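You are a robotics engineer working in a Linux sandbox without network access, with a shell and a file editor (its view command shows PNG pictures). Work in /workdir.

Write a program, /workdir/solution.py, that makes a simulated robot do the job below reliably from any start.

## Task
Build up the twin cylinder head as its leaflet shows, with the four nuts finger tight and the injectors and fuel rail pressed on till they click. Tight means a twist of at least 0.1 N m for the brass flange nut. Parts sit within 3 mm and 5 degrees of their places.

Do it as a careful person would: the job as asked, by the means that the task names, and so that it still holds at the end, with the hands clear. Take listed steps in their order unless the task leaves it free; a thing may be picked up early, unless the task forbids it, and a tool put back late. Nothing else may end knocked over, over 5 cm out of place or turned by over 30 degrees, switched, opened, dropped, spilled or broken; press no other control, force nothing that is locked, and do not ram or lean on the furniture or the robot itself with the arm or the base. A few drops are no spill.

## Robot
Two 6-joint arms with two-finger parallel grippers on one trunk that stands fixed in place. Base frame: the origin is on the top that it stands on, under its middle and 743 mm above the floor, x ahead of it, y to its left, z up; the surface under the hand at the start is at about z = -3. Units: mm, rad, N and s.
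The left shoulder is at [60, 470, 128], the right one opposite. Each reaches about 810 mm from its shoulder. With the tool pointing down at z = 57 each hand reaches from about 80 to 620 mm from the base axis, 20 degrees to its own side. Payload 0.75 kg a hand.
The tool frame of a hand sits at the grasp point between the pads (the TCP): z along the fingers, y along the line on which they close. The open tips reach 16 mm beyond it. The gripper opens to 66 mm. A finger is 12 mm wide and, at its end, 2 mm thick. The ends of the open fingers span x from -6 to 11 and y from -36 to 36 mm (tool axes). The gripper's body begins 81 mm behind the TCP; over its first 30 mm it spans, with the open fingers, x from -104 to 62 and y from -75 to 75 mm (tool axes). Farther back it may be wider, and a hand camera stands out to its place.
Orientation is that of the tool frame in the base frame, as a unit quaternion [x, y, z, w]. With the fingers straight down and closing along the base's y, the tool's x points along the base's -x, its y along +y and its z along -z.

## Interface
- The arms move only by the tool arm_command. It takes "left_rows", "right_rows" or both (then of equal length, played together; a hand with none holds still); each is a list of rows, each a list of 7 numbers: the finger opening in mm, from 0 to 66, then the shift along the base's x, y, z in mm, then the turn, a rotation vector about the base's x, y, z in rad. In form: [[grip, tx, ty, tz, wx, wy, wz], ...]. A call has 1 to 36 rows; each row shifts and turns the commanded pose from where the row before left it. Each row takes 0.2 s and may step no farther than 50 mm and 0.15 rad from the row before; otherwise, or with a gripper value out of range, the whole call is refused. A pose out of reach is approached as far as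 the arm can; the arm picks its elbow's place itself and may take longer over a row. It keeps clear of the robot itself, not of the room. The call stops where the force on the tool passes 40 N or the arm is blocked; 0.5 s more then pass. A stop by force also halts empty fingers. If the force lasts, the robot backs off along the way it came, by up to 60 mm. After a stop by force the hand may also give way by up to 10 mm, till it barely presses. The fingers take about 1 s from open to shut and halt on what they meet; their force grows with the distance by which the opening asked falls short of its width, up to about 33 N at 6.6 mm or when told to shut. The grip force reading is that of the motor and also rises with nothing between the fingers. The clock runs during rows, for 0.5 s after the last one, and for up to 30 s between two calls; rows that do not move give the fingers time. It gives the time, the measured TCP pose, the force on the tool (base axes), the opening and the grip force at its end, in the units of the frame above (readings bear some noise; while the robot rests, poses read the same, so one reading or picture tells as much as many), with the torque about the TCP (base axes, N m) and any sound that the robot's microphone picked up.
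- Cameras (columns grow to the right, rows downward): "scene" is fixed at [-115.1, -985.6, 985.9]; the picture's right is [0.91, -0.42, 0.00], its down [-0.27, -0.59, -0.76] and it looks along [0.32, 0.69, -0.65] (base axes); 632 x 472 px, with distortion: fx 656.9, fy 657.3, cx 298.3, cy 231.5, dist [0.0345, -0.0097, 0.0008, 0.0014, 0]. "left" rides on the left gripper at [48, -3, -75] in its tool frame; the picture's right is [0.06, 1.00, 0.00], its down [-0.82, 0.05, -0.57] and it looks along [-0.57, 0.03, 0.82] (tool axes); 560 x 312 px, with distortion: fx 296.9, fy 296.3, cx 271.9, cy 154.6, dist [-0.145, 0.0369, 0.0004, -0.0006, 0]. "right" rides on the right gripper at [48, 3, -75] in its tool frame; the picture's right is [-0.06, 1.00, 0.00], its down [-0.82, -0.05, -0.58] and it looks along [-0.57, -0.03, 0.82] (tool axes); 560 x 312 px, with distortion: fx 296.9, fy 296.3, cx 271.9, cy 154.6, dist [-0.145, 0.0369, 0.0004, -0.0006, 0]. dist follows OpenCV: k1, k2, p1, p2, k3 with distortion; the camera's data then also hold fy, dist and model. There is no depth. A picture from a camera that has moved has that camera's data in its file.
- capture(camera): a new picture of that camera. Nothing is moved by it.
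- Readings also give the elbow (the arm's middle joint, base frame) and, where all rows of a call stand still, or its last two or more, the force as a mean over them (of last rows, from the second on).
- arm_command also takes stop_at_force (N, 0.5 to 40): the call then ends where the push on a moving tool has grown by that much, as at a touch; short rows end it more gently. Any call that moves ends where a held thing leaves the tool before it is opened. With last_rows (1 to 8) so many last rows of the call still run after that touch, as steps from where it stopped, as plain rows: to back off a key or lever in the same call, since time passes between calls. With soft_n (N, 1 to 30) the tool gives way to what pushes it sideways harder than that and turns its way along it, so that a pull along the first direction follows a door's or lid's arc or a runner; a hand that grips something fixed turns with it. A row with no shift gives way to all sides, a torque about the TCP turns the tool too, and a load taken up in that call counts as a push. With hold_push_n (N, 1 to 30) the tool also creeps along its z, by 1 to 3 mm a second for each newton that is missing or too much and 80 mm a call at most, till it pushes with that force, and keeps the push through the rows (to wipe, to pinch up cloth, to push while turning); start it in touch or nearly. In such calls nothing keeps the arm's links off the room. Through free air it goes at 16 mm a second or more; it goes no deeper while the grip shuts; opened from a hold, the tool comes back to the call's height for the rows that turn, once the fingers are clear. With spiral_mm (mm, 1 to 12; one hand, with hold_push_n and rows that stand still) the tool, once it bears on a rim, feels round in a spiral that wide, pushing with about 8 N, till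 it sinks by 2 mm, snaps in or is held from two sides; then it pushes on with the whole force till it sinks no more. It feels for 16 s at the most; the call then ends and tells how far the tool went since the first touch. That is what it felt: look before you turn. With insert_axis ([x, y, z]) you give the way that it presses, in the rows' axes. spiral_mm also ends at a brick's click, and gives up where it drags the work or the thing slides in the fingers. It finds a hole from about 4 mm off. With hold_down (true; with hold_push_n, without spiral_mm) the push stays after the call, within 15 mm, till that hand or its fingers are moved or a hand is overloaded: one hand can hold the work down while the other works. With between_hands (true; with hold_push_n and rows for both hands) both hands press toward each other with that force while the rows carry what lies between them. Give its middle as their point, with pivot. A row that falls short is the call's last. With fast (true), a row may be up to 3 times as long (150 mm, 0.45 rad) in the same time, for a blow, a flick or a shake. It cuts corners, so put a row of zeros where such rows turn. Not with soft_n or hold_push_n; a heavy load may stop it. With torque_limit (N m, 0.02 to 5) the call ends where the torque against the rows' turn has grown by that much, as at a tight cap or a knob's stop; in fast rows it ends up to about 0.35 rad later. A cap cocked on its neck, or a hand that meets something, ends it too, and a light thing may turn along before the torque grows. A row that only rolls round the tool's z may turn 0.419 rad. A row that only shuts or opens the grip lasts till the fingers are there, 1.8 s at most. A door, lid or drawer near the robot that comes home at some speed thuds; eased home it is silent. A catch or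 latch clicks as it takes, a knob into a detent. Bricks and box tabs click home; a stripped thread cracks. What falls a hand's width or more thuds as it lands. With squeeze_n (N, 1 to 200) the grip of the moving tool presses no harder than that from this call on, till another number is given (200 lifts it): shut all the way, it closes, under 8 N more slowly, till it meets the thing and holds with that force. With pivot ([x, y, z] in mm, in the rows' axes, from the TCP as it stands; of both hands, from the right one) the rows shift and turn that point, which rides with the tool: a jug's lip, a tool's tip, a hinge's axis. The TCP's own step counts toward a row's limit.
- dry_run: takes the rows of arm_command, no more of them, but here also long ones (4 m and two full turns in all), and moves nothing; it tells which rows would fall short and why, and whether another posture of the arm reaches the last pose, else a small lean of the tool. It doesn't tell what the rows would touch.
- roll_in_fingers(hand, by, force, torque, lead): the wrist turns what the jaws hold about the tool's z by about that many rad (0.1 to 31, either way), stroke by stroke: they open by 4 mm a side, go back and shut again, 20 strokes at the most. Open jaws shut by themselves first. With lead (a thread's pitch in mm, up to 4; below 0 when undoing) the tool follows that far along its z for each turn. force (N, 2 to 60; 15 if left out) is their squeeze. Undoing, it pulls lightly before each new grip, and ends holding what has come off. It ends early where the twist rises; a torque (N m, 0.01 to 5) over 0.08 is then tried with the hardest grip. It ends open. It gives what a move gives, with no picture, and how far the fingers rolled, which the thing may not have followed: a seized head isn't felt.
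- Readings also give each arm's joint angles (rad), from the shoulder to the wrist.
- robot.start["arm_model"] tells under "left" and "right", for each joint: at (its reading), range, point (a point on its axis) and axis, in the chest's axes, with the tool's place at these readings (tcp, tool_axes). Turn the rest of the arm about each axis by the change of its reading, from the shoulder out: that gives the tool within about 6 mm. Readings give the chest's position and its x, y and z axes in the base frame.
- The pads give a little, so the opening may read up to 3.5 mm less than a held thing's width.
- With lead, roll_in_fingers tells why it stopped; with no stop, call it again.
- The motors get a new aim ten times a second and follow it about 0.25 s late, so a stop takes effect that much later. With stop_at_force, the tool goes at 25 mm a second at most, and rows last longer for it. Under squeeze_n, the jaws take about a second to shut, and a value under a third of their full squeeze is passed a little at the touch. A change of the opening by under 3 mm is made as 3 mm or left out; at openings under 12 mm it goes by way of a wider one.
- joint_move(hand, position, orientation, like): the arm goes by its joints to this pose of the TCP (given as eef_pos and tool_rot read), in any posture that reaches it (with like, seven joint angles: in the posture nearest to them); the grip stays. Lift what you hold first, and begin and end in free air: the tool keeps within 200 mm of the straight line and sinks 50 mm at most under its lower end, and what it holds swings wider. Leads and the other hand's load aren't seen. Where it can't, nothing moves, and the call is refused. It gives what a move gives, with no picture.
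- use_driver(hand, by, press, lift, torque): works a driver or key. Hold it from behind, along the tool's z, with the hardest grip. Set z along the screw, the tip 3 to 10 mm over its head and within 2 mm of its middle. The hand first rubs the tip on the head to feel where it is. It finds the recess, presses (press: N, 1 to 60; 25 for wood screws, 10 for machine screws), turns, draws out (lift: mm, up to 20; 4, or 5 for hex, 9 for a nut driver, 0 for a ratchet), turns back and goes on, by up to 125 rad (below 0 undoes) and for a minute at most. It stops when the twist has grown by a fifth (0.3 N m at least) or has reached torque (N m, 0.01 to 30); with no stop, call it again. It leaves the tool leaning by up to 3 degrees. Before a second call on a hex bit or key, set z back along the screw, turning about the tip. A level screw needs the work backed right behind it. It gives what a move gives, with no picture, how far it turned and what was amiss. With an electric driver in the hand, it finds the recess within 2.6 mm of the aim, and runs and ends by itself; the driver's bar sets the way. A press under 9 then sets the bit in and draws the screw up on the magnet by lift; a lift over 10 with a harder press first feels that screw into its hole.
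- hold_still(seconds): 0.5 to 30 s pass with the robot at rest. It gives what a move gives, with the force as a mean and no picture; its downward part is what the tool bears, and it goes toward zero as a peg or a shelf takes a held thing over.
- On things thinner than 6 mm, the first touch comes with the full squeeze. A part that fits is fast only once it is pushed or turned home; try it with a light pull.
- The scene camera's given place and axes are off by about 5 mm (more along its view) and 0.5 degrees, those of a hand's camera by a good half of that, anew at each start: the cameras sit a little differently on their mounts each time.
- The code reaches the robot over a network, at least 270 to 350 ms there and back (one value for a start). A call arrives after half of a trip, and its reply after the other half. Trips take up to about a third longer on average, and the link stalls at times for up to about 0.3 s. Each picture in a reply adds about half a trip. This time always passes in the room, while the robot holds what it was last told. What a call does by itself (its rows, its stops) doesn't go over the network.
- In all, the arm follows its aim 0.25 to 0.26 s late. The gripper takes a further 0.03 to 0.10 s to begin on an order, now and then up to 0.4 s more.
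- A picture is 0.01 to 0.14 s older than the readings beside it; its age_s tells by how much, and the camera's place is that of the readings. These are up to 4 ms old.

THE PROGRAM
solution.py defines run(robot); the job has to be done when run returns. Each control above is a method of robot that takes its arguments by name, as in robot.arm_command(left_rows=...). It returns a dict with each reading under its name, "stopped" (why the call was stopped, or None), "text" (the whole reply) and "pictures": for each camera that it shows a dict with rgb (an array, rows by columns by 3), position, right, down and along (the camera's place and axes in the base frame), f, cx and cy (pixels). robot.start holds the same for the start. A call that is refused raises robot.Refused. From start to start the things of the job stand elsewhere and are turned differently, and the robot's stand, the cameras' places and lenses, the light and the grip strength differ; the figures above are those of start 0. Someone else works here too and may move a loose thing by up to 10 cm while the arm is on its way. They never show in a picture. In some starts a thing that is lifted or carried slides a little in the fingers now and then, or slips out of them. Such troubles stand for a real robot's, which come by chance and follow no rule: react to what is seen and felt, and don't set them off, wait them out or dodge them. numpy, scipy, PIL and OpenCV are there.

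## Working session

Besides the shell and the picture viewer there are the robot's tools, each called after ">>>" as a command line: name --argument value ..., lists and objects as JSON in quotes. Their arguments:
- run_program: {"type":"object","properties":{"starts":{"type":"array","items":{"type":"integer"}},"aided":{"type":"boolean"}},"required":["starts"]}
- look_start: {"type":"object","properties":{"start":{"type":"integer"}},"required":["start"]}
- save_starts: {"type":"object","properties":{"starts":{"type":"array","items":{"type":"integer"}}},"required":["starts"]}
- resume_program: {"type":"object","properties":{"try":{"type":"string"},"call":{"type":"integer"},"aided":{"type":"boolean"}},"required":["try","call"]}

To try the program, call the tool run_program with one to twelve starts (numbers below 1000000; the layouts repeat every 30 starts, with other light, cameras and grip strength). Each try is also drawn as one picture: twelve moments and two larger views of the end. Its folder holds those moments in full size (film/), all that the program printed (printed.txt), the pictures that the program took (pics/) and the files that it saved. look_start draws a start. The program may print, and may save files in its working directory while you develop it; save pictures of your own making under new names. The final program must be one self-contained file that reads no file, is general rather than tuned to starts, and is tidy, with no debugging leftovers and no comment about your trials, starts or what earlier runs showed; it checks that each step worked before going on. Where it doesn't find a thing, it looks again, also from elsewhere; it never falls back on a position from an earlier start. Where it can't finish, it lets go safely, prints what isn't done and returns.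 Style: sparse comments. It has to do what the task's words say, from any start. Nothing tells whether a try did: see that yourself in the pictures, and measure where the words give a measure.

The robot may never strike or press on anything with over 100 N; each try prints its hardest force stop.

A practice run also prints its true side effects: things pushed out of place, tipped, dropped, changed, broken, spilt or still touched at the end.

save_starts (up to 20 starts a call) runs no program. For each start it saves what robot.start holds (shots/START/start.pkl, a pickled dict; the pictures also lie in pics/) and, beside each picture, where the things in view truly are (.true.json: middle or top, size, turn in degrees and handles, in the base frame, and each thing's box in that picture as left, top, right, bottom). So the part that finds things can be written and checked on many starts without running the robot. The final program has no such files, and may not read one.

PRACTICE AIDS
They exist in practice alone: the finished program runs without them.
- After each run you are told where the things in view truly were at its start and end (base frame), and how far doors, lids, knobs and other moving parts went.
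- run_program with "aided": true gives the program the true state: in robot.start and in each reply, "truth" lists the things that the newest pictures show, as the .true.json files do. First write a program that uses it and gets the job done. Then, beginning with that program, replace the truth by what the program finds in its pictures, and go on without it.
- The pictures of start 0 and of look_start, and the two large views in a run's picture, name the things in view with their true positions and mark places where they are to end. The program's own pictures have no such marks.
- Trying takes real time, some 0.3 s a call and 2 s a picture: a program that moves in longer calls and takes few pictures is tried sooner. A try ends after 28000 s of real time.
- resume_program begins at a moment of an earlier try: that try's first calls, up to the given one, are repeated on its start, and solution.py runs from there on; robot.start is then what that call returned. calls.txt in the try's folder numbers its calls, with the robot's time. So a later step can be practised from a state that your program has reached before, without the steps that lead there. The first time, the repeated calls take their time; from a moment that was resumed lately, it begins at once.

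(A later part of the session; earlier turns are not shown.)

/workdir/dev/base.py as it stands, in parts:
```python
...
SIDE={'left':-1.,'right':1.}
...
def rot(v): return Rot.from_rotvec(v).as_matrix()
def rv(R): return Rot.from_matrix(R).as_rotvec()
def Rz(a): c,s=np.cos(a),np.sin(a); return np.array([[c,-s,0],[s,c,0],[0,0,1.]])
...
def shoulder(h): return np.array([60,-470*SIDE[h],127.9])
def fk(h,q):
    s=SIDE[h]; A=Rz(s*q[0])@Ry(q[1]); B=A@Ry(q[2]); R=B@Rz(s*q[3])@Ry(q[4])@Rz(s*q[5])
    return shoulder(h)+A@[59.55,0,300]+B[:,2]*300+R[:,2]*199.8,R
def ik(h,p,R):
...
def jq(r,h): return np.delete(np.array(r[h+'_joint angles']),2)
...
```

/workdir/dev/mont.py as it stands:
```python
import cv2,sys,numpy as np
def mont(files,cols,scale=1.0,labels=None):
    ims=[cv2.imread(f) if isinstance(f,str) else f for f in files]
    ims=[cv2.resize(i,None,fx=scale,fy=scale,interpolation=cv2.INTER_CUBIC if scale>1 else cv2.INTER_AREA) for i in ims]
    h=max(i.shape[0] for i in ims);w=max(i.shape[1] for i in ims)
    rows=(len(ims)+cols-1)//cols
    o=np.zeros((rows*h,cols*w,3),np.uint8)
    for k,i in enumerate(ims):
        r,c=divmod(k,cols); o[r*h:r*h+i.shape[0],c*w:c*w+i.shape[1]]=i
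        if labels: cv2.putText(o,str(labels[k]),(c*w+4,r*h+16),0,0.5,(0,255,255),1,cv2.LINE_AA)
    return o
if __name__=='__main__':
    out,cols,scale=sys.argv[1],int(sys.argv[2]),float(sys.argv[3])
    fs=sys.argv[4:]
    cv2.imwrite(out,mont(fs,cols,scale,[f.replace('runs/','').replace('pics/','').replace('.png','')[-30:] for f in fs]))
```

View /workdir/v/a.jpg

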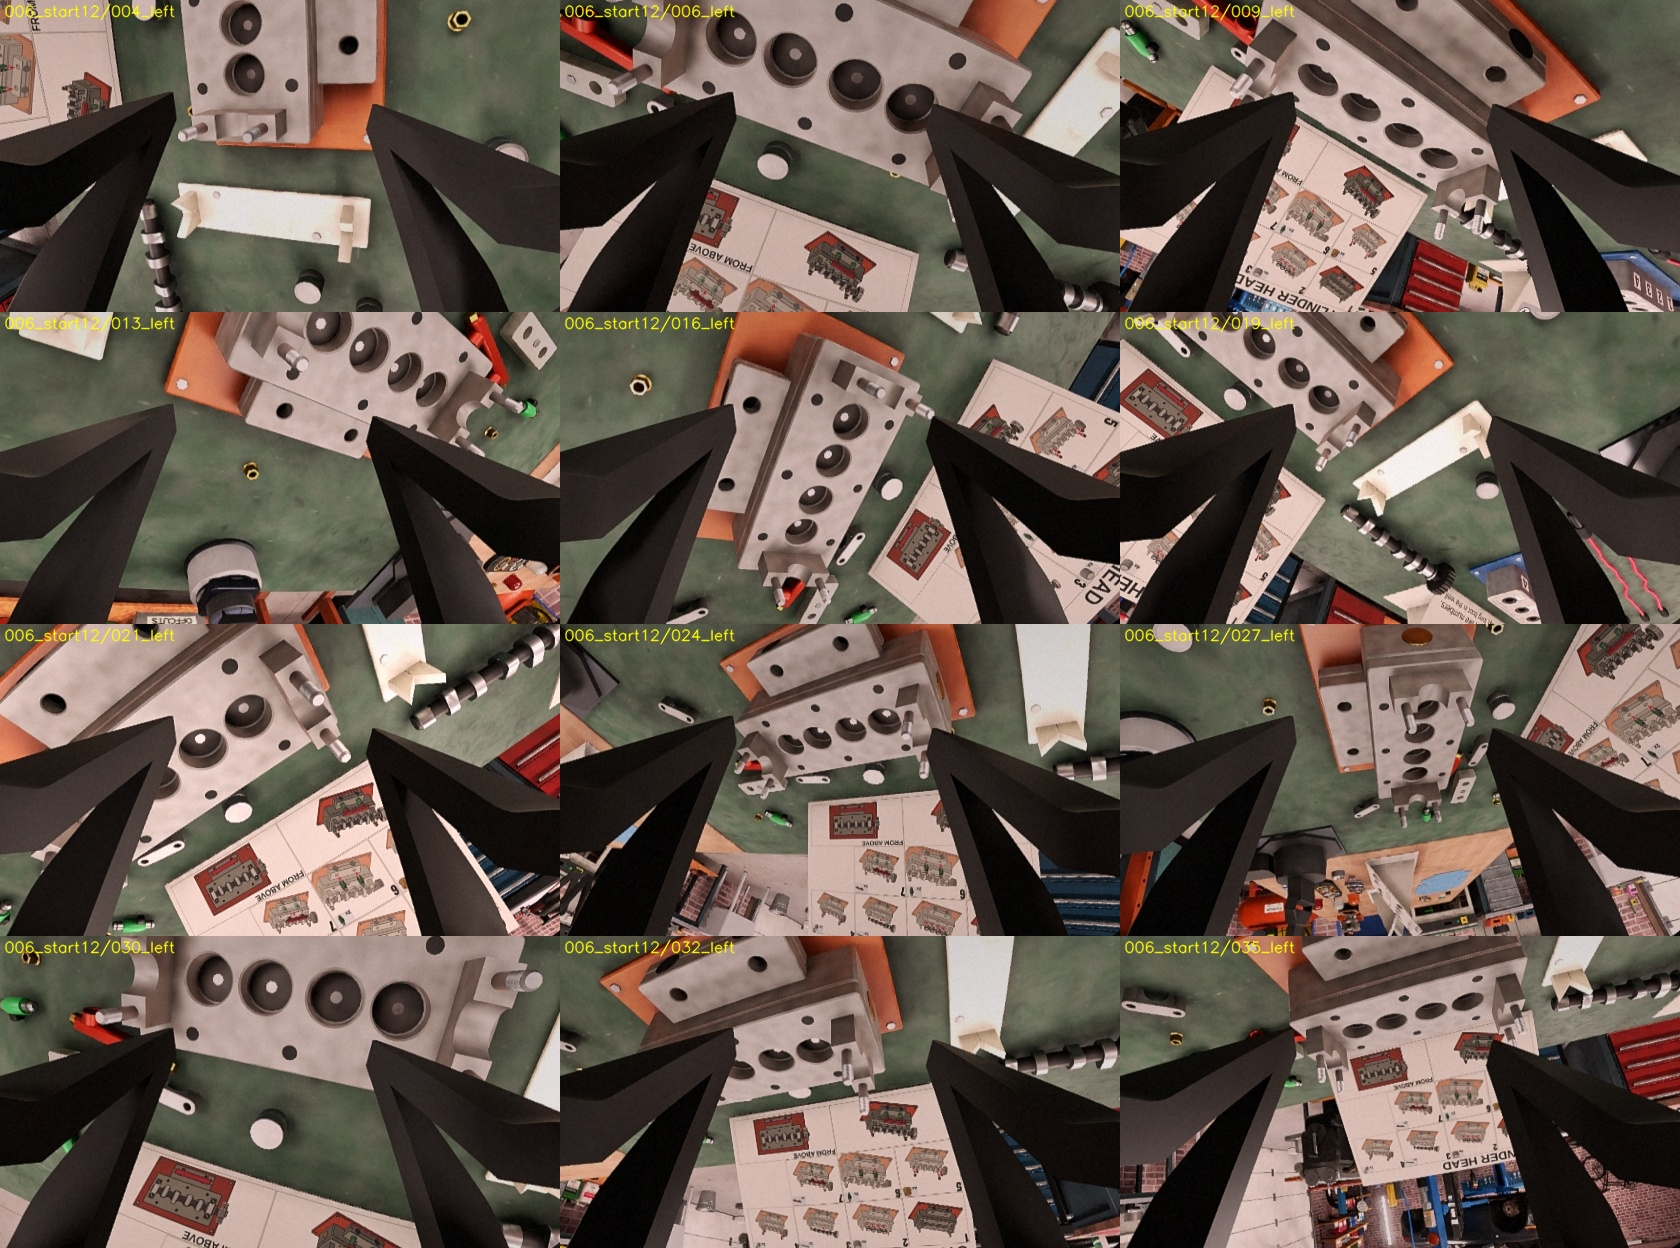

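```bash
cd /workdir; cat >> dev/base.py <<'E'
def jac(h,q):
    p,R=fk(h,q); J=np.zeros((6,6))
    for j in range(6):
        d=q.copy(); d[j]+=1e-5; p2,R2=fk(h,d); J[:3,j]=(p2-p)/1e-5; J[3:,j]=rv(R2@R.T)/1e-5
    return J
def tau(r,h):
    J=jac(h,jq(r,h)); return J.T@np.r_[np.array(r.get(h+'_mean force',r[h+'_force']))/1000,r[h+'_moment']]
def load(run):
    log=pickle.load(open(f'/workdir/runs/{run}/log.pkl','rb')); return log
def img(p): return cv2.imdecode(p['rgb'],1)
E
cat > /tmp/k.py <<'E'
import sys; sys.path.insert(0,'/workdir/dev')
from base import *
np.set_printoptions(precision=1)
for s in (12,20,42):
  log=load(f'006_start{s}')
  for h in SIDE:
    A=[];B=[]
    for i,(n,k,r,cmd) in enumerate(log):
        if h+'_rows' in k and len(k[h+'_rows'])==1 and (61<=i<133 or i>=192):
            A.append(ik(h,*cmd[h])-jq(r,h));B.append(tau(r,h))
    A=np.array(A);B=np.array(B)
    K=np.array([np.polyfit(A[:,j],B[:,j],1) for j in range(6)])
    print(s,h,'k',K[:,0],'range',np.ptp(A,axis=0)*1000,'noise mrad',(B-A*K[:,0]-K[:,1]).std(0)/K[:,0]*1000,'tau mid',((A.max(0)+A.min(0))/2*K[:,0]+K[:,1])/K[:,0]*1000)
    if s==12:
      for i,(n,k,r,cmd) in enumerate(log):
        if h+'_rows' in k and len(k[h+'_rows'])>1 and (i<40 or 133<i<160):
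            print(i,len(k[h+'_rows']),round(r['t']-t,1),cmd[h][0]-r[h+'_eef_pos'],(ik(h,*cmd[h])-jq(r,h))*1000,tau(r,h)[:3]/K[:3,0]*1000,np.sign(jq(r,h)-qp[h]).astype(int))
        if 't' in r: t=r['t'];qp={a:jq(r,a) for a in SIDE}
E
python3 /tmp/k.py
```

```text
12 left k [ -36.8    0.8 -144.5  -33.   115.9   -2.5] range [11.2 38.  21.8  2.  12.2 13. ] noise mrad [ -4.4 471.1  -2.4  -3.5   3.   -8.3] tau mid [  0.3 173.9   0.7  -2.   -0.9  -1. ]
2 19 4.6 [-0.7  1.   8.3] [-11.6 -33.6  23.2  28.1 -39.5 -17.9] [ 1.5 77.1  9.8] [ 1 -1  1 -1 -1  1]
4 15 4.4 [ 1.8 -2.3 -2.1] [ -7.6  17.6 -22.7  14.1  12.  -13.4] [ -1.9 815.4 -12.8] [-1  1 -1  1  1 -1]
6 10 3.3 [-0.3  1.1 15.1] [ -3.  -34.5   5.4   9.5 -11.5   2.5] [ -26.8 -109.    11.7] [ 1  1  1 -1 -1  1]
8 36 8.7 [2.  0.1 7.7] [  3.3 -33.4  28.8 -15.7 -53.4   6.2] [  -6.5 -357.9   10. ] [-1 -1  1  1 -1 -1]
9 5 1.9 [ 2.3 -0.5  7.3] [ -0.2 -32.9  29.2  -7.3 -57.8  -3.2] [ -2.9 173.7  10.3] [-1 -1  1  1 -1 -1]
11 21 5.5 [ 2.7 -3.7 -3.2] [  5.7  19.2 -12.7 -23.2  -0.5  11.8] [ 13.6 413.3 -10.9] [ 1  1 -1 -1  1  1]
13 22 6.0 [ 2.4  2.1 10.5] [-14.6 -24.1   1.1  17.4 -14.5  -5.2] [-7.  93.   7.7] [ 1 -1  1  1 -1  1]
15 17 4.8 [ 6.1 -3.2 -2.1] [ -6.8  26.3 -33.8 -10.4  13.1  -3. ] [ 11.1 659.4 -10.9] [-1  1 -1 -1  1 -1]
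17 9 3.2 [2.7 0.7 6.1] [-3.5 -6.8 -9.1 -6.4  2.9 -2.2] [ -3.8 -55.8   9.6] [-1 -1  1  1 -1 -1]
19 18 5.0 [ 1.2 -0.5  2.3] [ 12.8 -18.6  19.  -27.3 -39.3  18.9] [  2.8 -20.1   9.1] [-1 -1  1  1 -1 -1]
21 21 5.5 [ 3.7 -4.  -1.6] [ -3.7  44.1 -74.6   6.7  37.4   2.5] [-13.7 878.2 -11.6] [ 1  1 -1  1  1  1]
23 13 4.0 [2.3 0.3 5.2] [ -5.6 -11.3  -2.5  -3.1  -6.3  -0.3] [ -4.7 214.6   9.2] [ 1 -1  1 -1 -1  1]
25 7 2.8 [ 3.4 -5.1 -2.3] [ -9.1  25.2 -31.6   1.    9.9   1.3] [ 19.  304.3  -9.1] [ 1  1 -1 -1  1  1]
27 15 4.3 [ 5.7 -1.2 -2. ] [-11.3  25.7 -29.2  14.8  13.  -13.3] [-11.8 181.4  -7.7] [-1  1 -1  1  1  1]
29 9 3.1 [ 1.6  2.3 12.6] [ -3.4 -15.4 -16.9  -0.7   7.8 -14.8] [   9.5 -580.    13.2] [ 1 -1  1 -1 -1 -1]
31 23 6.0 [ 0.3 -1.   6.5] [  9.4 -25.4   5.7 -17.8 -28.4   3.3] [ 11.6 280.9   9.2] [-1 -1  1  1  0 -1]
33 26 6.5 [ 4.3 -5.  -0.2] [ -6.2  25.6 -41.7   6.2  14.5  -8.3] [  1.7 715.4 -12. ] [ 1  1 -1 -1 -1  1]
35 31 7.6 [ 0.1  1.9 13.2] [  1.8 -46.3  25.1  -9.2 -43.9  -1.8] [  -1.3 1139.9   -2.3] [-1 -1 -1  1  1 -1]
37 36 8.5 [ 4.6 -2.6 -4.9] [-14.3  14.1  -8.7   9.3  -7.2  -7.5] [  -7.8 -581.2    3.3] [ 1  1  1 -1 -1  1]
38 2 1.2 [ 4.6 -2.6 -4.6] [-14.3  14.1 -10.7   9.3  -7.2 -11.5] [   0.8 -807.6    4. ] [0 0 1 0 0 1]
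134 8 2.5 [-2.8 -0.1 -0.8] [  9.1 -15.4  17.1 -10.  -12.1   7.1] [-1.4  4.5  8.2] [-1 -1  1  1 -1 -1]
12 right k [ -18.1   -3.3 -143.5    4.6   90.    -2.2] range [11.9 39.3 23.3  0.  13.8 12. ] noise mrad [  -9.1 -122.6   -2.8   22.8    5.2   -9.5] tau mid [  1.3 -51.5   0.4 -10.   -2.    2.6]
1 10 2.7 [-2.2  1.  -1.3] [ 13.1 -12.4  16.1 -10.  -14.1   9.1] [-17.5 -60.9   7. ] [-1 -1  1  1 -1 -1]
135 16 4.1 [-0.3  4.2  0.6] [  2.9  27.1 -46.5   4.1  24.8   4.5] [  -5.7 -286.6  -12.6] [ 1  1 -1  1  1  1]
137 13 4.0 [-0.7 -0.5 11.2] [ 10.6 -24.5   1.6 -24.9  -9.7  14.2] [ 1.6 20.2 11.3] [ 1 -1  1 -1 -1 -1]
139 10 3.3 [ 2.2  2.1 -0.2] [ -2.7  12.1 -16.8   1.8   7.7   0.5] [-30.3 -96.3 -10.8] [-1  1 -1  1  1  1]
141 19 5.1 [-0.1 -2.  -2.1] [  6.2 -18.8  35.  -18.3 -31.5   3.2] [  2.1 155.6   6.2] [ 1 -1 -1 -1  1 -1]
143 12 3.8 [ 1.6 -0.7  6.9] [  2.3 -19.3   0.3 -16.3 -12.5  18.3] [ 6.6 10.8  9.7] [-1 -1  1  1 -1  1]
145 18 5.1 [-0.1  1.1 -0.6] [  0.9   6.2 -10.3   0.6   6.    7.9] [  45.3 -175.8  -11.8] [ 1  1 -1 -1  1  1]
147 27 6.8 [ 1.1 -5.1 13.2] [ -0.8 -51.1  38.8 -15.6 -42.8   5.3] [-13.9  56.3  13.3] [-1 -1  1  1 -1 -1]
149 24 6.2 [ 2.2 -2.7  8.5] [ -7.4 -24.3   4.4  -0.1  -6.2  -4.2] [  1.9 -46.9   9.5] [ 1 -1  1 -1 -1  1]
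151 6 2.5 [ 2.7 -3.9  4.1] [ -8.3 -16.2   6.2  -7.2  -4.4   0.9] [-17.2 -26.4   9.3] [-1 -1  1 -1  1 -1]
153 24 6.1 [ 4.7 -3.  -2.2] [ -3.6 -65.1 128.3  -4.8 -85.2  24.7] [  32.9 -208.9   -9.5] [ 1  1 -1 -1  1 -1]
155 9 3.2 [ 3.1 -3.8 12.3] [ -7.9 -51.8  42.   -6.3 -54.8  -2.6] [-16.3  48.9  12. ] [-1 -1  1  1 -1  1]
157 8 3.0 [ 4.7  0.  -1.9] [ -6.2 -25.9  54.5  -4.2 -67.2   0.2] [   1.5 -213.5  -12.6] [-1  1 -1  1 -1 -1]
159 34 8.1 [ 2.9 -0.3 11.3] [ -8.  -20.1  -6.9   5.7   1.2  -7.7] [-7.9 -5.7 10.8] [ 1 -1  1 -1 -1  1]
20 left k [ -27.6    3.7 -138.9   -2.1   91.3   -3.8] range [11.9 37.2 25.   0.  15.1 13.9] noise mrad [ -6.4  98.3  -3.  -54.4   5.4  -5.5] tau mid [  0.2  42.4   0.5 -18.   -1.7   0.8]
20 right k [ -29.2    4.7 -142.3    4.   100.4   -4.2] range [11.4 38.6 25.   0.  13.1 10.3] noise mrad [-5.7 76.8 -2.7 26.7  4.1 -5.6] tau mid [ 0.7 31.7  1.6 -6.  -0.7  1. ]
42 left k [ -17.5    0.1 -128.6   -1.2  102.6   -2.2] range [15.9 38.1 25.2  0.  13.3 14. ] noise mrad [  -9.3 4293.9   -3.   -86.     3.8   -8.3] tau mid [  -0.6 1870.4    2.6  -20.    -0.6   -4.1]
42 right k [ -30.3    0.8 -141.6   25.6   98.4   -3.4] range [11.4 36.6 22.2  2.  14.6 12.4] noise mrad [ -5.4 449.8  -2.8   4.1   4.4  -6.9] tau mid [  0.4 183.    0.7  -0.8  -0.4   1.5]/tmp/k.py:12: RankWarning: Polyfit may be poorly conditioned
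  K=np.array([np.polyfit(A[:,j],B[:,j],1) for j in range(6)])
/tmp/k.py:12: RankWarning: Polyfit may be poorly conditioned
  K=np.array([np.polyfit(A[:,j],B[:,j],1) for j in range(6)])
/tmp/k.py:12: RankWarning: Polyfit may be poorly conditioned
  K=np.array([np.polyfit(A[:,j],B[:,j],1) for j in range(6)])
/tmp/k.py:12: RankWarning: Polyfit may be poorly conditioned
  K=np.array([np.polyfit(A[:,j],B[:,j],1) for j in range(6)])
```

```bash
cd /workdir; cat >> dev/base.py <<'E'
def shots(run):
    out=[]
    for i,(n,k,r,cmd) in enumerate(load(run)):
        if 'left_eef_pos' in r: st=r
        for c,p in r['pictures'].items():
            out.append(dict(i=i,cam=c,im=img(p),K=np.array([[p['f'],0,p['cx']],[0,p['fy'],p['cy']],[0,0,1]]),D=np.array(p['dist'],float),R=np.array([p['right'],p['down'],p['along']]).T,C=np.array(p['position']),st=st,truth=r.get('truth')))
    return out
def dark_blobs(im,amin=12,amax=900):
    g=cv2.GaussianBlur(im.astype(np.float32).mean(2),(0,0),.7)
    bg=cv2.morphologyEx(g,cv2.MORPH_CLOSE,cv2.getStructuringElement(cv2.MORPH_ELLIPSE,(31,31)))
    m=(g<.62*bg)&(bg>60)
    n,l,s,c=cv2.connectedComponentsWithStats(m.astype(np.uint8))
    out=[]
    for i in range(1,n):
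        x,y,w,h,a=s[i]
        if not amin<=a<=amax or x==0 or y==0 or x+w==im.shape[1] or y+h==im.shape[0]: continue
        yy,xx=np.nonzero(l==i); ev=np.linalg.eigvalsh(np.cov(xx,yy))
        if ev[0]<=0 or a/(4*np.pi*np.sqrt(ev.prod()))<.93 or ev[1]/ev[0]>7: continue
        out.append((*c[i],a))
    return np.array(out).reshape(-1,3)
E
cat > /tmp/k.py <<'E'
import sys; sys.path.insert(0,'/workdir/dev')
from base import *
from mont import mont
S=[s for s in shots('006_start12') if s['cam']=='left']
o=[]
for s in (S[5],S[8]):
    b=dark_blobs(s['im']); im=cv2.resize(s['im'],None,fx=3,fy=3,interpolation=cv2.INTER_CUBIC)
    for k,(x,y,a) in enumerate(b): cv2.putText(im,str(k),(int(x*3+10),int(y*3)),0,.6,(0,255,255),2)
    print(s['i'],len(b)); o.append(im[:,150:1350])
cv2.imwrite('v/a.jpg',np.vstack([o[0],o[1][:560]]))
E
python3 /tmp/k.py
```

```text
12 20
18 22
```

View /workdir/v/a.jpg

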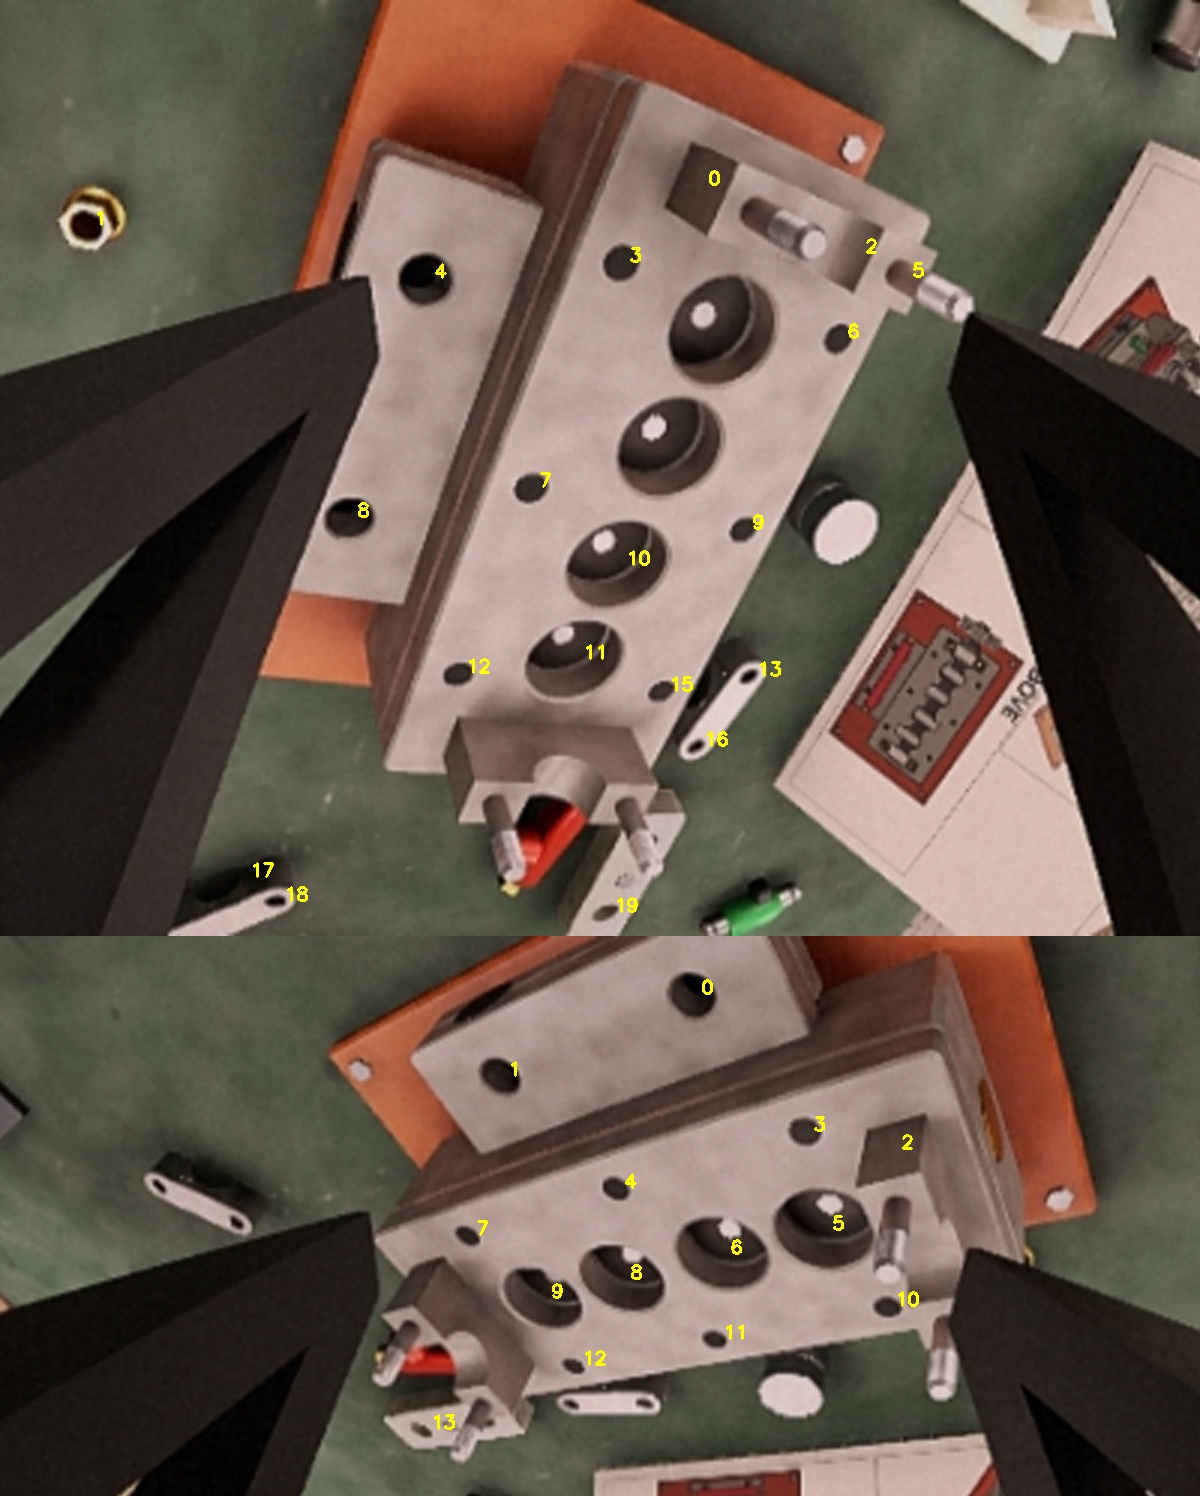

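```bash
cd /workdir; cat > /tmp/k.py <<'E'
import sys; sys.path.insert(0,'/workdir/dev')
from base import *
from scipy.optimize import least_squares
S=[s for s in shots('006_start12') if s['cam']=='left']
P0=dict(a=36,b=70,px=70,py=40,pz=-30,sx=22,sy=95,sz=60,ez=30,b1=20,b2=60,bx1=60,bx0=95,by=115,bz=-65,dx=48,dy=110,mx=95,my=70,ex=32,ey1=85,ey2=103,cx1=68,cx0=103,cy=123,cz=-68)
def Z(x,y,o=0): return ((x+150)/3-1/3,(y-o)/3-1/3)
b1=dark_blobs(S[5]['im']);b2=dark_blobs(S[8]['im'])
O1={'-a,b,0':b1[3,:2],'-a,0,0':b1[7,:2],'-a,-b,0':b1[12,:2],'a,b,0':b1[6,:2],'a,0,0':b1[9,:2],'a,-b,0':b1[15,:2],'-px,py,pz':b1[4,:2],'-px,-py,pz':b1[8,:2]}
O1.update({k:Z(*v) for k,v in {'-sx,sy,sz':(812,243),'sx,sy,sz':(958,305),'-sx,-sy,sz':(511,869),'sx,-sy,sz':(649,864),'-sx,sy,ez':(755,210),'sx,sy,ez':(898,270),'-sx,-sy,ez':(495,805),'sx,-sy,ez':(627,806),'0,b2,0':(721,328),'0,b1,0':(669,445),'0,-b1,0':(617,563),'0,-b2,0':(574,659),'bx1,by,bz':(852,148),'cx1,cy,cz':(886,130),'-dx,dy,0':(640,79),'dx,dy,0':(931,214),'-dx,-dy,0':(384,769),'-mx,my,pz':(381,153),'-dx,my,pz':(541,208),'-dx,-my,pz':(402,603),'-ex,ey2,0':(692,144),'-ex,ey1,0':(667,204),'-ex,ey2,ez':(738,162),'-ex,ey1,ez':(710,234),'-ex,-ey1,0':(459,719),'ex,-ey1,0':(626,727),'-ex,-ey1,ez':(472,783),'-ex,-ey2,ez':(456,822)}.items()})
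O2={'-a,b,0':b2[3,:2],'-a,0,0':b2[4,:2],'-a,-b,0':b2[7,:2],'a,b,0':b2[10,:2],'a,0,0':b2[11,:2],'a,-b,0':b2[12,:2],'-px,py,pz':b2[0,:2],'-px,-py,pz':b2[1,:2]}
O2.update({k:Z(*v,936) for k,v in {'-sx,sy,sz':(887,1273),'sx,sy,sz':(940,1391),'-sx,-sy,sz':(384,1378),'sx,-sy,sz':(461,1452),'-bx0,-by,bz':(360,1069),'bx1,by,bz':(1059,1198),'-cx0,-cy,cz':(329,1055),'cx1,cy,cz':(1097,1215),'0,b2,0':(823,1227),'0,b1,0':(722,1252),'0,-b1,0':(622,1277),'0,-b2,0':(543,1297),'-dx,dy,0':(939,1049),'-mx,-my,pz':(411,1058),'-dx,-my,pz':(481,1153),'-dx,my,pz':(808,1035)}.items()})
names=list(P0)
def res(x):
    P=dict(zip(names,x)); r=[(P['b']-70)*10]
    for k,(O,s) in enumerate(((O1,S[5]),(O2,S[8]))):
        c=x[len(names)+6*k:][:6]
        X=np.array([eval(e,{},P) for e in O],float)
        r+=list((cv2.projectPoints(X,c[:3],c[3:],s['K'],s['D'])[0][:,0]-np.array(list(O.values()))).ravel())
    return r
x=list(P0.values())
for O,s in ((O1,S[5]),(O2,S[8])):
    ok,r,t=cv2.solvePnP(np.array([eval(e,{},P0) for e in O],float),np.array(list(O.values())),s['K'],s['D'],flags=cv2.SOLVEPNP_SQPNP); x+=[*r.ravel(),*t.ravel()]
f=least_squares(res,x,loss='soft_l1',f_scale=.5)
print({n:round(v,1) for n,v in zip(names,f.x.tolist())},np.std(f.fun))
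Cs=[]
for k,s in enumerate((S[5],S[8])):
    c=f.x[len(names)+6*k:][:6]; R=rot(c[:3]); print(s['C']+s['R']@c[3:],np.degrees(rv(s['R']@R))); Cs.append(-R.T@c[3:])
print(np.linalg.norm(Cs[0]-Cs[1]),np.linalg.norm(S[5]['C']-S[8]['C']))
E
python3 /tmp/k.py
```

```text
{'a': 37.9, 'b': 70.0, 'px': 76.8, 'py': 41.4, 'pz': -36.4, 'sx': 23.4, 'sy': 96.8, 'sz': 55.4, 'ez': 29.6, 'b1': 21.6, 'b2': 60.5, 'bx1': 58.4, 'bx0': 95.1, 'by': 125.7, 'bz': -66.7, 'dx': 50.9, 'dy': 114.6, 'mx': 98.3, 'my': 71.3, 'ex': 32.1, 'ey1': 88.3, 'ey2': 105.5, 'cx1': 71.2, 'cx0': 106.2, 'cy': 137.4, 'cz': -69.0} 0.5077284046627872
[343.156 -23.037  86.422] [-0.937 -3.002 -4.323]
[349.664 -17.647  90.335] [-0.36  -3.748 -3.345]
68.22504987031627 68.90544245558547
```

```bash
cd /workdir; cat > dev/cal1.py <<'E'
import sys; sys.path.insert(0,'/workdir/dev')
from base import *
from scipy.optimize import least_squares
import itertools
def model(a=37.9,b=70,px=76.8,py=41.4,pz=-36.4):
    return np.array([[-a,b,0],[-a,0,0],[-a,-b,0],[a,b,0],[a,0,0],[a,-b,0],[-px,py,pz],[-px,-py,pz]])
RAD=np.array([4.6]*6+[7.5]*2)
def proj(s,X,R,C):
    x=(X-C)@R; x=x[:,:2]/np.maximum(x[:,2:],1e-3); r2=(x*x).sum(1,keepdims=True); k1,k2,p1,p2,_=s['D']
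    xy=x[:,:1]*x[:,1:]
    d=x*(1+k1*r2+k2*r2*r2)+np.c_[2*p1*xy+p2*(r2+2*x[:,:1]**2),p1*(r2+2*x[:,1:]**2)+2*p2*xy]
    return d*[s['K'][0,0],s['K'][1,1]]+s['K'][:2,2]
def refine(s,X,r,R,C,uv):
    g=s.setdefault('g',cv2.GaussianBlur(s['im'].astype(np.float32).mean(2),(0,0),.6))
    t=np.linspace(0,2*np.pi,24,endpoint=False)
    e=proj(s,X+r*np.c_[np.cos(t),np.sin(t),0*t],R,C)-proj(s,X[None],R,C)
    k=np.linspace(.5,1.5,31)
    for it in range(3):
        P=(uv+e[:,None]*k[None,:,None]).astype(np.float32)
        v=cv2.remap(g,P[...,0],P[...,1],cv2.INTER_LINEAR)
        d=np.maximum(np.gradient(v,axis=1),0)**3; kk=(d*k).sum(1)/(d.sum(1)+1e-9)
        c=np.linalg.lstsq(np.c_[np.cos(t),np.sin(t),t*0+1],kk,rcond=None)[0]
        uv=uv+c[0]*(e[0]-e[12])/2+c[1]*(e[6]-e[18])/2
    return uv,c[2],np.std(kk-np.c_[np.cos(t),np.sin(t),t*0+1]@c)
def match(s,X):
    b=dark_blobs(s['im']); R,C=s['R'],s['C']
    p=proj(s,X,R,C); z=np.linalg.norm(X-C,axis=1); best=None
    t=np.linspace(0,2*np.pi,12,endpoint=False)
    ar=np.array([cv2.contourArea(proj(s,x+r*np.c_[np.cos(t),np.sin(t),0*t],R,C).astype(np.float32)) for x,r in zip(X,RAD)])
    ok=(np.linalg.norm(p[:,None]-b[None,:,:2],axis=2)<70)&(np.abs(np.log(b[None,:,2]/ar[:,None]))<.6)
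    c=np.argwhere(ok); pc=p@[1,1j]; bc=b[:,:2]@[1,1j]
    for (i,j),(k,l) in itertools.combinations(c,2):
        if i==k or j==l: continue
        a=(bc[j]-bc[l])/(pc[i]-pc[k])
        if abs(a-1)>.2: continue
        d=np.where(ok,np.abs(((pc-pc[i])*a+bc[j])[:,None]-bc[None]),99)
        sc=np.maximum(0,1-(d.min(1)/9)**2).sum()
        if best is None or sc>best[0]: best=(sc,[(m,d[m].argmin()) for m in range(len(X)) if d[m].min()<9])
    if best is None or len(best[1])<4: return []
    out=[]
    for m,j in best[1]:
        uv,k,sd=refine(s,X[m],RAD[m],R,C,b[j,:2])
        if sd<.06: out.append((m,uv,k))
    return out
if __name__=='__main__':
  for run,c0,yaw in(('006_start12',[346,-20,88],-3.8),('006_start42',[346,-20,88],-3.8),('006_start20',[335,10,84],-2)):
    S=[s for s in shots(run) if s['cam']!='scene' and s['i']>0]
    X=model()@Rz(np.radians(yaw)).T+c0
    log=load(run)
    for s in S:
        s['m']=match(s,X); s.pop('g',None); h=s['cam']
        s['e']=ik(h,*log[s['i']][3][h])-jq(s['st'],h)
    print([len(s['m']) for s in S],np.mean([k for s in S for m,u,k in s['m'] if m<6])*4.6,np.mean([k for s in S for m,u,k in s['m'] if m>=6])*7.5)
    pickle.dump(S,open(f'/tmp/{run}.pkl','wb'))
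E
python3 dev/cal1.py
cat > /tmp/k.py <<'E'
import sys; sys.path.insert(0,'/workdir/dev')
from cal1 import *
np.set_printoptions(precision=2)
for run,c0,yaw in(('006_start12',[346,-20,88],-3.8),('006_start42',[346,-20,88],-3.8),('006_start20',[335,10,84],-2)):
    S=[s for s in pickle.load(open(f'/tmp/{run}.pkl','rb')) if len(s['m'])>=4]
    for s in S:
        h=s['cam'];q=jq(s['st'],h)
        p,R=fk(h,q); s['q']=q; s['Rc']=R.T@s['R']; s['pc']=R.T@(s['C']-s['st'][h+'_eef_pos']); s['dp']=np.array(s['st'][h+'_eef_pos'])-p
    for h in SIDE:
        T=[s for s in S if s['cam']==h]
        Rc=Rot.from_matrix([s['Rc'] for s in T]).mean().as_matrix(); pc=np.mean([s['pc'] for s in T],0)
        print(h,pc,np.std([s['pc'] for s in T],0),np.std([rv(s['Rc']@Rc.T) for s in T],0)*1000,np.mean([s['dp'] for s in T],0),np.std([s['dp'] for s in T],0),rv(Rc).tolist())
        for s in T: s['Rc']=Rc;s['pc']=pc
    for mode in('mount','joints','sag','sag+base'):
        def res(x):
            X=model(37.9+x[5],70,76.8+x[6],41.4+x[7],-36.4+x[8])*(1+x[4])@Rz(np.radians(yaw)+x[3]).T+c0+x[:3]
            r=[]
            for s in S:
                h=s['cam'];y=x[9+(h=='right')*21:][:21]; q=s['q'].copy()
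                if mode!='mount': q=q+y[6:12]
                if 'sag' in mode:
                    J=s.get('J')
                    if J is None: J=s['J']=jac(h,s['q'])
                    q[1:5]+=-J[2,1:5]*y[12:16]/300
                p,R=fk(h,q); p=p+s['dp']
                if 'base' in mode:
                    B=rot([y[16],y[17],0]); p=shoulder(h)+B@(p-shoulder(h))+y[18:21]; R=B@R
                m=[a[0] for a in s['m']]
                r.append((proj(s,X[m],R@rot(y[3:6])@s['Rc'],p+R@(s['pc']+y[:3]))-[a[1] for a in s['m']]).ravel()/.3)
            pr=np.array([2]*3+[.005 if mode!='mount' else 1]*3+[.05]*6+[.02]*4+[.02]*2+[5]*3)
            if mode=='mount':pr[:3]=20
            return np.concatenate(r+[x[9:30]/pr,x[30:]/pr])
        f=least_squares(res,np.zeros(51),loss='soft_l1',x_scale='jac',max_nfev=30)
        print(run,mode,'med px',np.median(np.abs(f.fun[:-42]))*.3*1.48,f.x[:9])
        for o in(9,30): y=f.x[o:o+21]; print('    ',y[:3],np.degrees(y[3:6]),np.degrees(y[6:12]),np.degrees(y[12:16]),np.degrees(y[16:18]),y[18:])
E
python3 /tmp/k.py
```

```text
[0, 5, 5, 4, 8, 6, 5, 8, 6, 0, 5, 6, 6, 6, 6, 5, 6, 6, 4, 5, 0, 5, 6, 5, 8, 4, 7, 7, 6, 6, 5, 6, 5, 4, 5, 7, 5, 5, 5, 6, 3, 5, 6, 7, 0, 5, 4, 6, 5, 4, 7, 8, 5, 5, 5, 7] 4.573487384749071 7.3258913096417215
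[0, 4, 6, 4, 8, 6, 5, 8, 7, 0, 6, 7, 6, 7, 6, 5, 7, 7, 4, 5, 0, 5, 6, 5, 8, 4, 7, 7, 5, 6, 5, 6, 5, 3, 5, 5, 4, 5, 5, 6, 4, 5, 6, 7, 0, 5, 4, 6, 5, 0, 7, 8, 5, 5, 5, 7] 4.616849608446782 7.447322102589596
[0, 0, 4, 4, 8, 4, 4, 7, 7, 0, 5, 4, 6, 8, 6, 4, 6, 4, 0, 5, 0, 4, 6, 7, 7, 0, 7, 7, 6, 5, 5, 5, 5, 0, 4, 4, 5, 6, 5, 6, 0, 4, 5, 7, 0, 0, 3, 6, 4, 0, 8, 4, 5, 0, 5, 7] 4.363007471989032 6.995306200781595
left [ 46.95  -2.02 -74.7 ] [0.16 0.17 0.16] [1.45 1.22 0.86] [ 0.01 -0.01  0.12] [0.28 0.27 0.34] [-0.4906101250490784, -0.4621243395382815, 1.4566240877120729]
right [ 45.83   3.5  -75.5 ] [0.17 0.17 0.17] [2.03 1.14 1.24] [ 0.08 -0.07  0.15] [0.28 0.16 0.37] [-0.46890502955899077, -0.49770998976745257, 1.573896170659981]
006_start12 mount med px 5.858487271699126 [  5.15  -2.92 -15.91   0.04   0.01   0.32  -1.62   1.48 -10.2 ]
     [ -7.56 -13.32   4.11] [-1.99  2.37 -1.67] [-0.  0.  0.  0. -0.  0.] [-0. -0.  0.  0.] [0. 0.] [ 0.  0. -0.]
     [ 3.51  1.02 -6.34] [-0.33 -0.08  2.22] [0. 0. 0. 0. 0. 0.] [0. 0. 0. 0.] [0. 0.] [0. 0. 0.]
006_start12 joints med px 0.33652172203342573 [  1.42  23.4  -11.96   0.05  -0.01   0.22   0.6   -0.29  -0.19]
     [ 1.06 -1.18  1.29] [-0.36  0.06  0.01] [-2.65 -0.03 -0.01  2.88  2.66  0.52] [-0. -0. -0. -0.] [ 0. -0.] [-0.  0. -0.]
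     [ 3.3  -0.24 -1.83] [0.15 0.   0.02] [-0.08  0.3  -0.24  2.96 -3.33  1.51] [0. 0. 0. 0.] [0. 0.] [0. 0. 0.]
006_start12 sag med px 0.28732716693003935 [ -0.08  23.49 -10.17   0.05  -0.01   0.18   0.56  -0.24  -0.22]
     [ 0.84 -1.12  0.46] [-0.34  0.12  0.01] [-2.5  -0.64  0.26  2.88  2.64  0.6 ] [ 0.2  -0.01 -0.04 -0.33] [ 0. -0.] [ 0. -0. -0.]
     [ 3.22 -0.45 -4.82] [0.07 0.03 0.02] [ 0.07  0.39  0.01  2.97 -3.34  1.61] [-0.01 -0.17 -0.63 -0.71] [0. 0.] [0. 0. 0.]
006_start12 sag+base med px 0.22696435097557327 [ -0.52  22.72 -11.72   0.05  -0.     0.17   0.41  -0.22  -0.37]
     [ 1.03 -1.72  1.85] [-0.43  0.08  0.01] [-2.12 -0.09 -0.26  2.89  2.58  0.75] [-0.01  0.22  0.08 -0.17] [-0.15  0.05] [ 1.68  3.05 -0.52]
     [ 3.53 -0.05 -3.57] [0.13 0.01 0.02] [ 0.11  1.36 -0.48  2.97 -3.47  1.78] [-0.33 -0.02 -0.5  -0.24] [ 0.01 -0.32] [-1.68 -3.05  0.52]
left [ 46.97  -2.14 -74.66] [0.2  0.17 0.13] [1.21 1.19 1.03] [ 0.17 -0.01  0.2 ] [0.3  0.23 0.36] [-0.4909718414289958, -0.4625153605329845, 1.4570443391553562]
right [ 45.81   3.46 -75.52] [0.18 0.16 0.15] [1.53 1.13 1.11] [ 0.03 -0.04  0.12] [0.34 0.25 0.32] [-0.46888835244989985, -0.49790667211640866, 1.5741340365869319]
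006_start42 mount med px 5.970353520444364 [  4.75  -2.67 -16.07   0.03   0.01   0.2   -2.13   1.52  -7.15]
     [ -6.96 -11.81   3.26] [-1.88  2.2  -0.92] [-0. -0. -0.  0. -0.  0.] [-0.  0. -0.  0.] [ 0. -0.] [-0.  0. -0.]
     [ 6.45  2.88 -5.15] [-0.03 -1.15  2.4 ] [0. 0. 0. 0. 0. 0.] [0. 0. 0. 0.] [0. 0.] [0. 0. 0.]
006_start42 joints med px 0.3680941269271004 [  1.67  22.5  -13.11   0.05  -0.01   0.21   0.67  -0.3   -0.12]
     [ 0.61 -0.5  -0.26] [-0.08  0.18  0.01] [-2.62 -0.01  0.05  2.87  2.49  0.08] [-0.  0. -0.  0.] [-0. -0.] [ 0. -0.  0.]
     [ 2.72 -0.97 -2.77] [-0.05 -0.11  0.03] [-0.12  0.52 -0.26  2.93 -3.31  1.26] [0. 0. 0. 0.] [0. 0.] [0. 0. 0.]
006_start42 sag med px 0.2808943815691083 [ 0.02 22.01 -9.78  0.05 -0.01  0.17  0.59 -0.25 -0.19]
     [ 0.39 -0.37 -2.32] [-0.04  0.23  0.  ] [-2.43 -0.36 -0.08  2.87  2.58  0.15] [ 0.1   0.19 -0.38 -0.88] [0. 0.] [ 0.  0. -0.]
     [ 2.49 -1.32 -5.03] [-0.14 -0.04  0.03] [ 0.02 -0.03  0.26  2.93 -3.3   1.35] [ 0.16 -0.25 -0.33 -0.57] [0. 0.] [0. 0. 0.]
006_start42 sag+base med px 0.2366325091069371 [ -0.17  21.82 -11.71   0.05  -0.     0.17   0.4   -0.25  -0.35]
     [ 0.45 -0.95  0.33] [-0.12  0.21  0.01] [-2.16  0.46 -0.64  2.87  2.46  0.31] [-0.11  0.47  0.04 -0.49] [-0.33 -0.14] [0.79 3.21 0.56]
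     [ 2.54 -0.97 -3.08] [-0.1  -0.05  0.03] [ 0.15  1.04 -0.47  2.93 -3.42  1.5 ] [-0.19  0.11 -0.13 -0.3 ] [ 0.17 -0.43] [-0.79 -3.21 -0.56]
left [ 46.97  -2.06 -74.7 ] [0.15 0.17 0.18] [0.93 0.92 0.9 ] [-0.03 -0.02  0.17] [0.3  0.19 0.3 ] [-0.49023715348486824, -0.4615662411626088, 1.4599245296493055]
right [ 45.79   3.45 -75.52] [0.15 0.16 0.16] [0.86 1.04 0.64] [0.01 0.01 0.06] [0.27 0.22 0.29] [-0.46988599725165875, -0.4992484916912448, 1.5761909859017982]
006_start20 mount med px 3.2734804947265586 [ 13.73 -50.5  -11.39  -0.02  -0.03   0.83   1.96   0.19  -3.78]
     [ -1.36 -11.51  -4.38] [-2.13 -0.01  0.67] [ 0.  0. -0.  0.  0. -0.] [-0. -0.  0. -0.] [-0. -0.] [0. 0. 0.]
     [  4.9  -14.51   0.27] [-2.44 -0.24  2.01] [0. 0. 0. 0. 0. 0.] [0. 0. 0. 0.] [0. 0.] [0. 0. 0.]
006_start20 joints med px 0.5142686444446015 [ 13.01 -36.34 -10.85  -0.02  -0.02   0.45   0.84  -0.04  -0.82]
     [-0.76 -0.36 -0.24] [-0.51 -0.19  0.02] [-0.91 -0.01 -0.24  0.61  1.37 -1.69] [-0.  0. -0.  0.] [-0. -0.] [-0. -0. -0.]
     [ 3.2  -6.9   1.85] [-0.5  -0.02  0.05] [ 0.33 -0.48  0.92  0.76 -2.61  2.78] [0. 0. 0. 0.] [0. 0.] [0. 0. 0.]
006_start20 sag med px 0.6505462310261829 [ 11.52 -32.49  -5.03  -0.01  -0.02   0.53   0.97  -0.01  -0.72]
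     [-0.72 -0.7  -4.21] [-0.57 -0.16  0.03] [-0.98 -0.93  0.71  0.63  1.59 -1.57] [ 0.28 -0.5  -0.34 -0.58] [-0. -0.] [-0.  0.  0.]
     [  4.29 -10.12  -5.35] [-1.2  -0.3   0.35] [ 0.63  2.14  1.36  0.83 -3.07  2.51] [-1.44 -0.45 -2.34 -1.39] [0. 0.] [0. 0. 0.]
006_start20 sag+base med px 0.7112494914518175 [ 10.93 -37.68  -0.83  -0.02  -0.02   0.39   1.18  -0.03  -0.14]
     [-0.17 -0.45 -2.02] [-0.51 -0.26  0.02] [-0.71 -0.58  0.47  0.62  1.39 -1.56] [ 0.11 -0.32 -0.03 -0.23] [0.05 0.43] [ 1.01 -2.12  9.93]
     [  8.21 -12.46 -20.38] [-1.48 -1.2   0.05] [ 0.56 -0.14  3.45  0.88 -3.97  2.5 ] [-3.63 -1.85 -7.49 -3.47] [-4.39  4.04] [-1.31 -6.25 -7.54]
```

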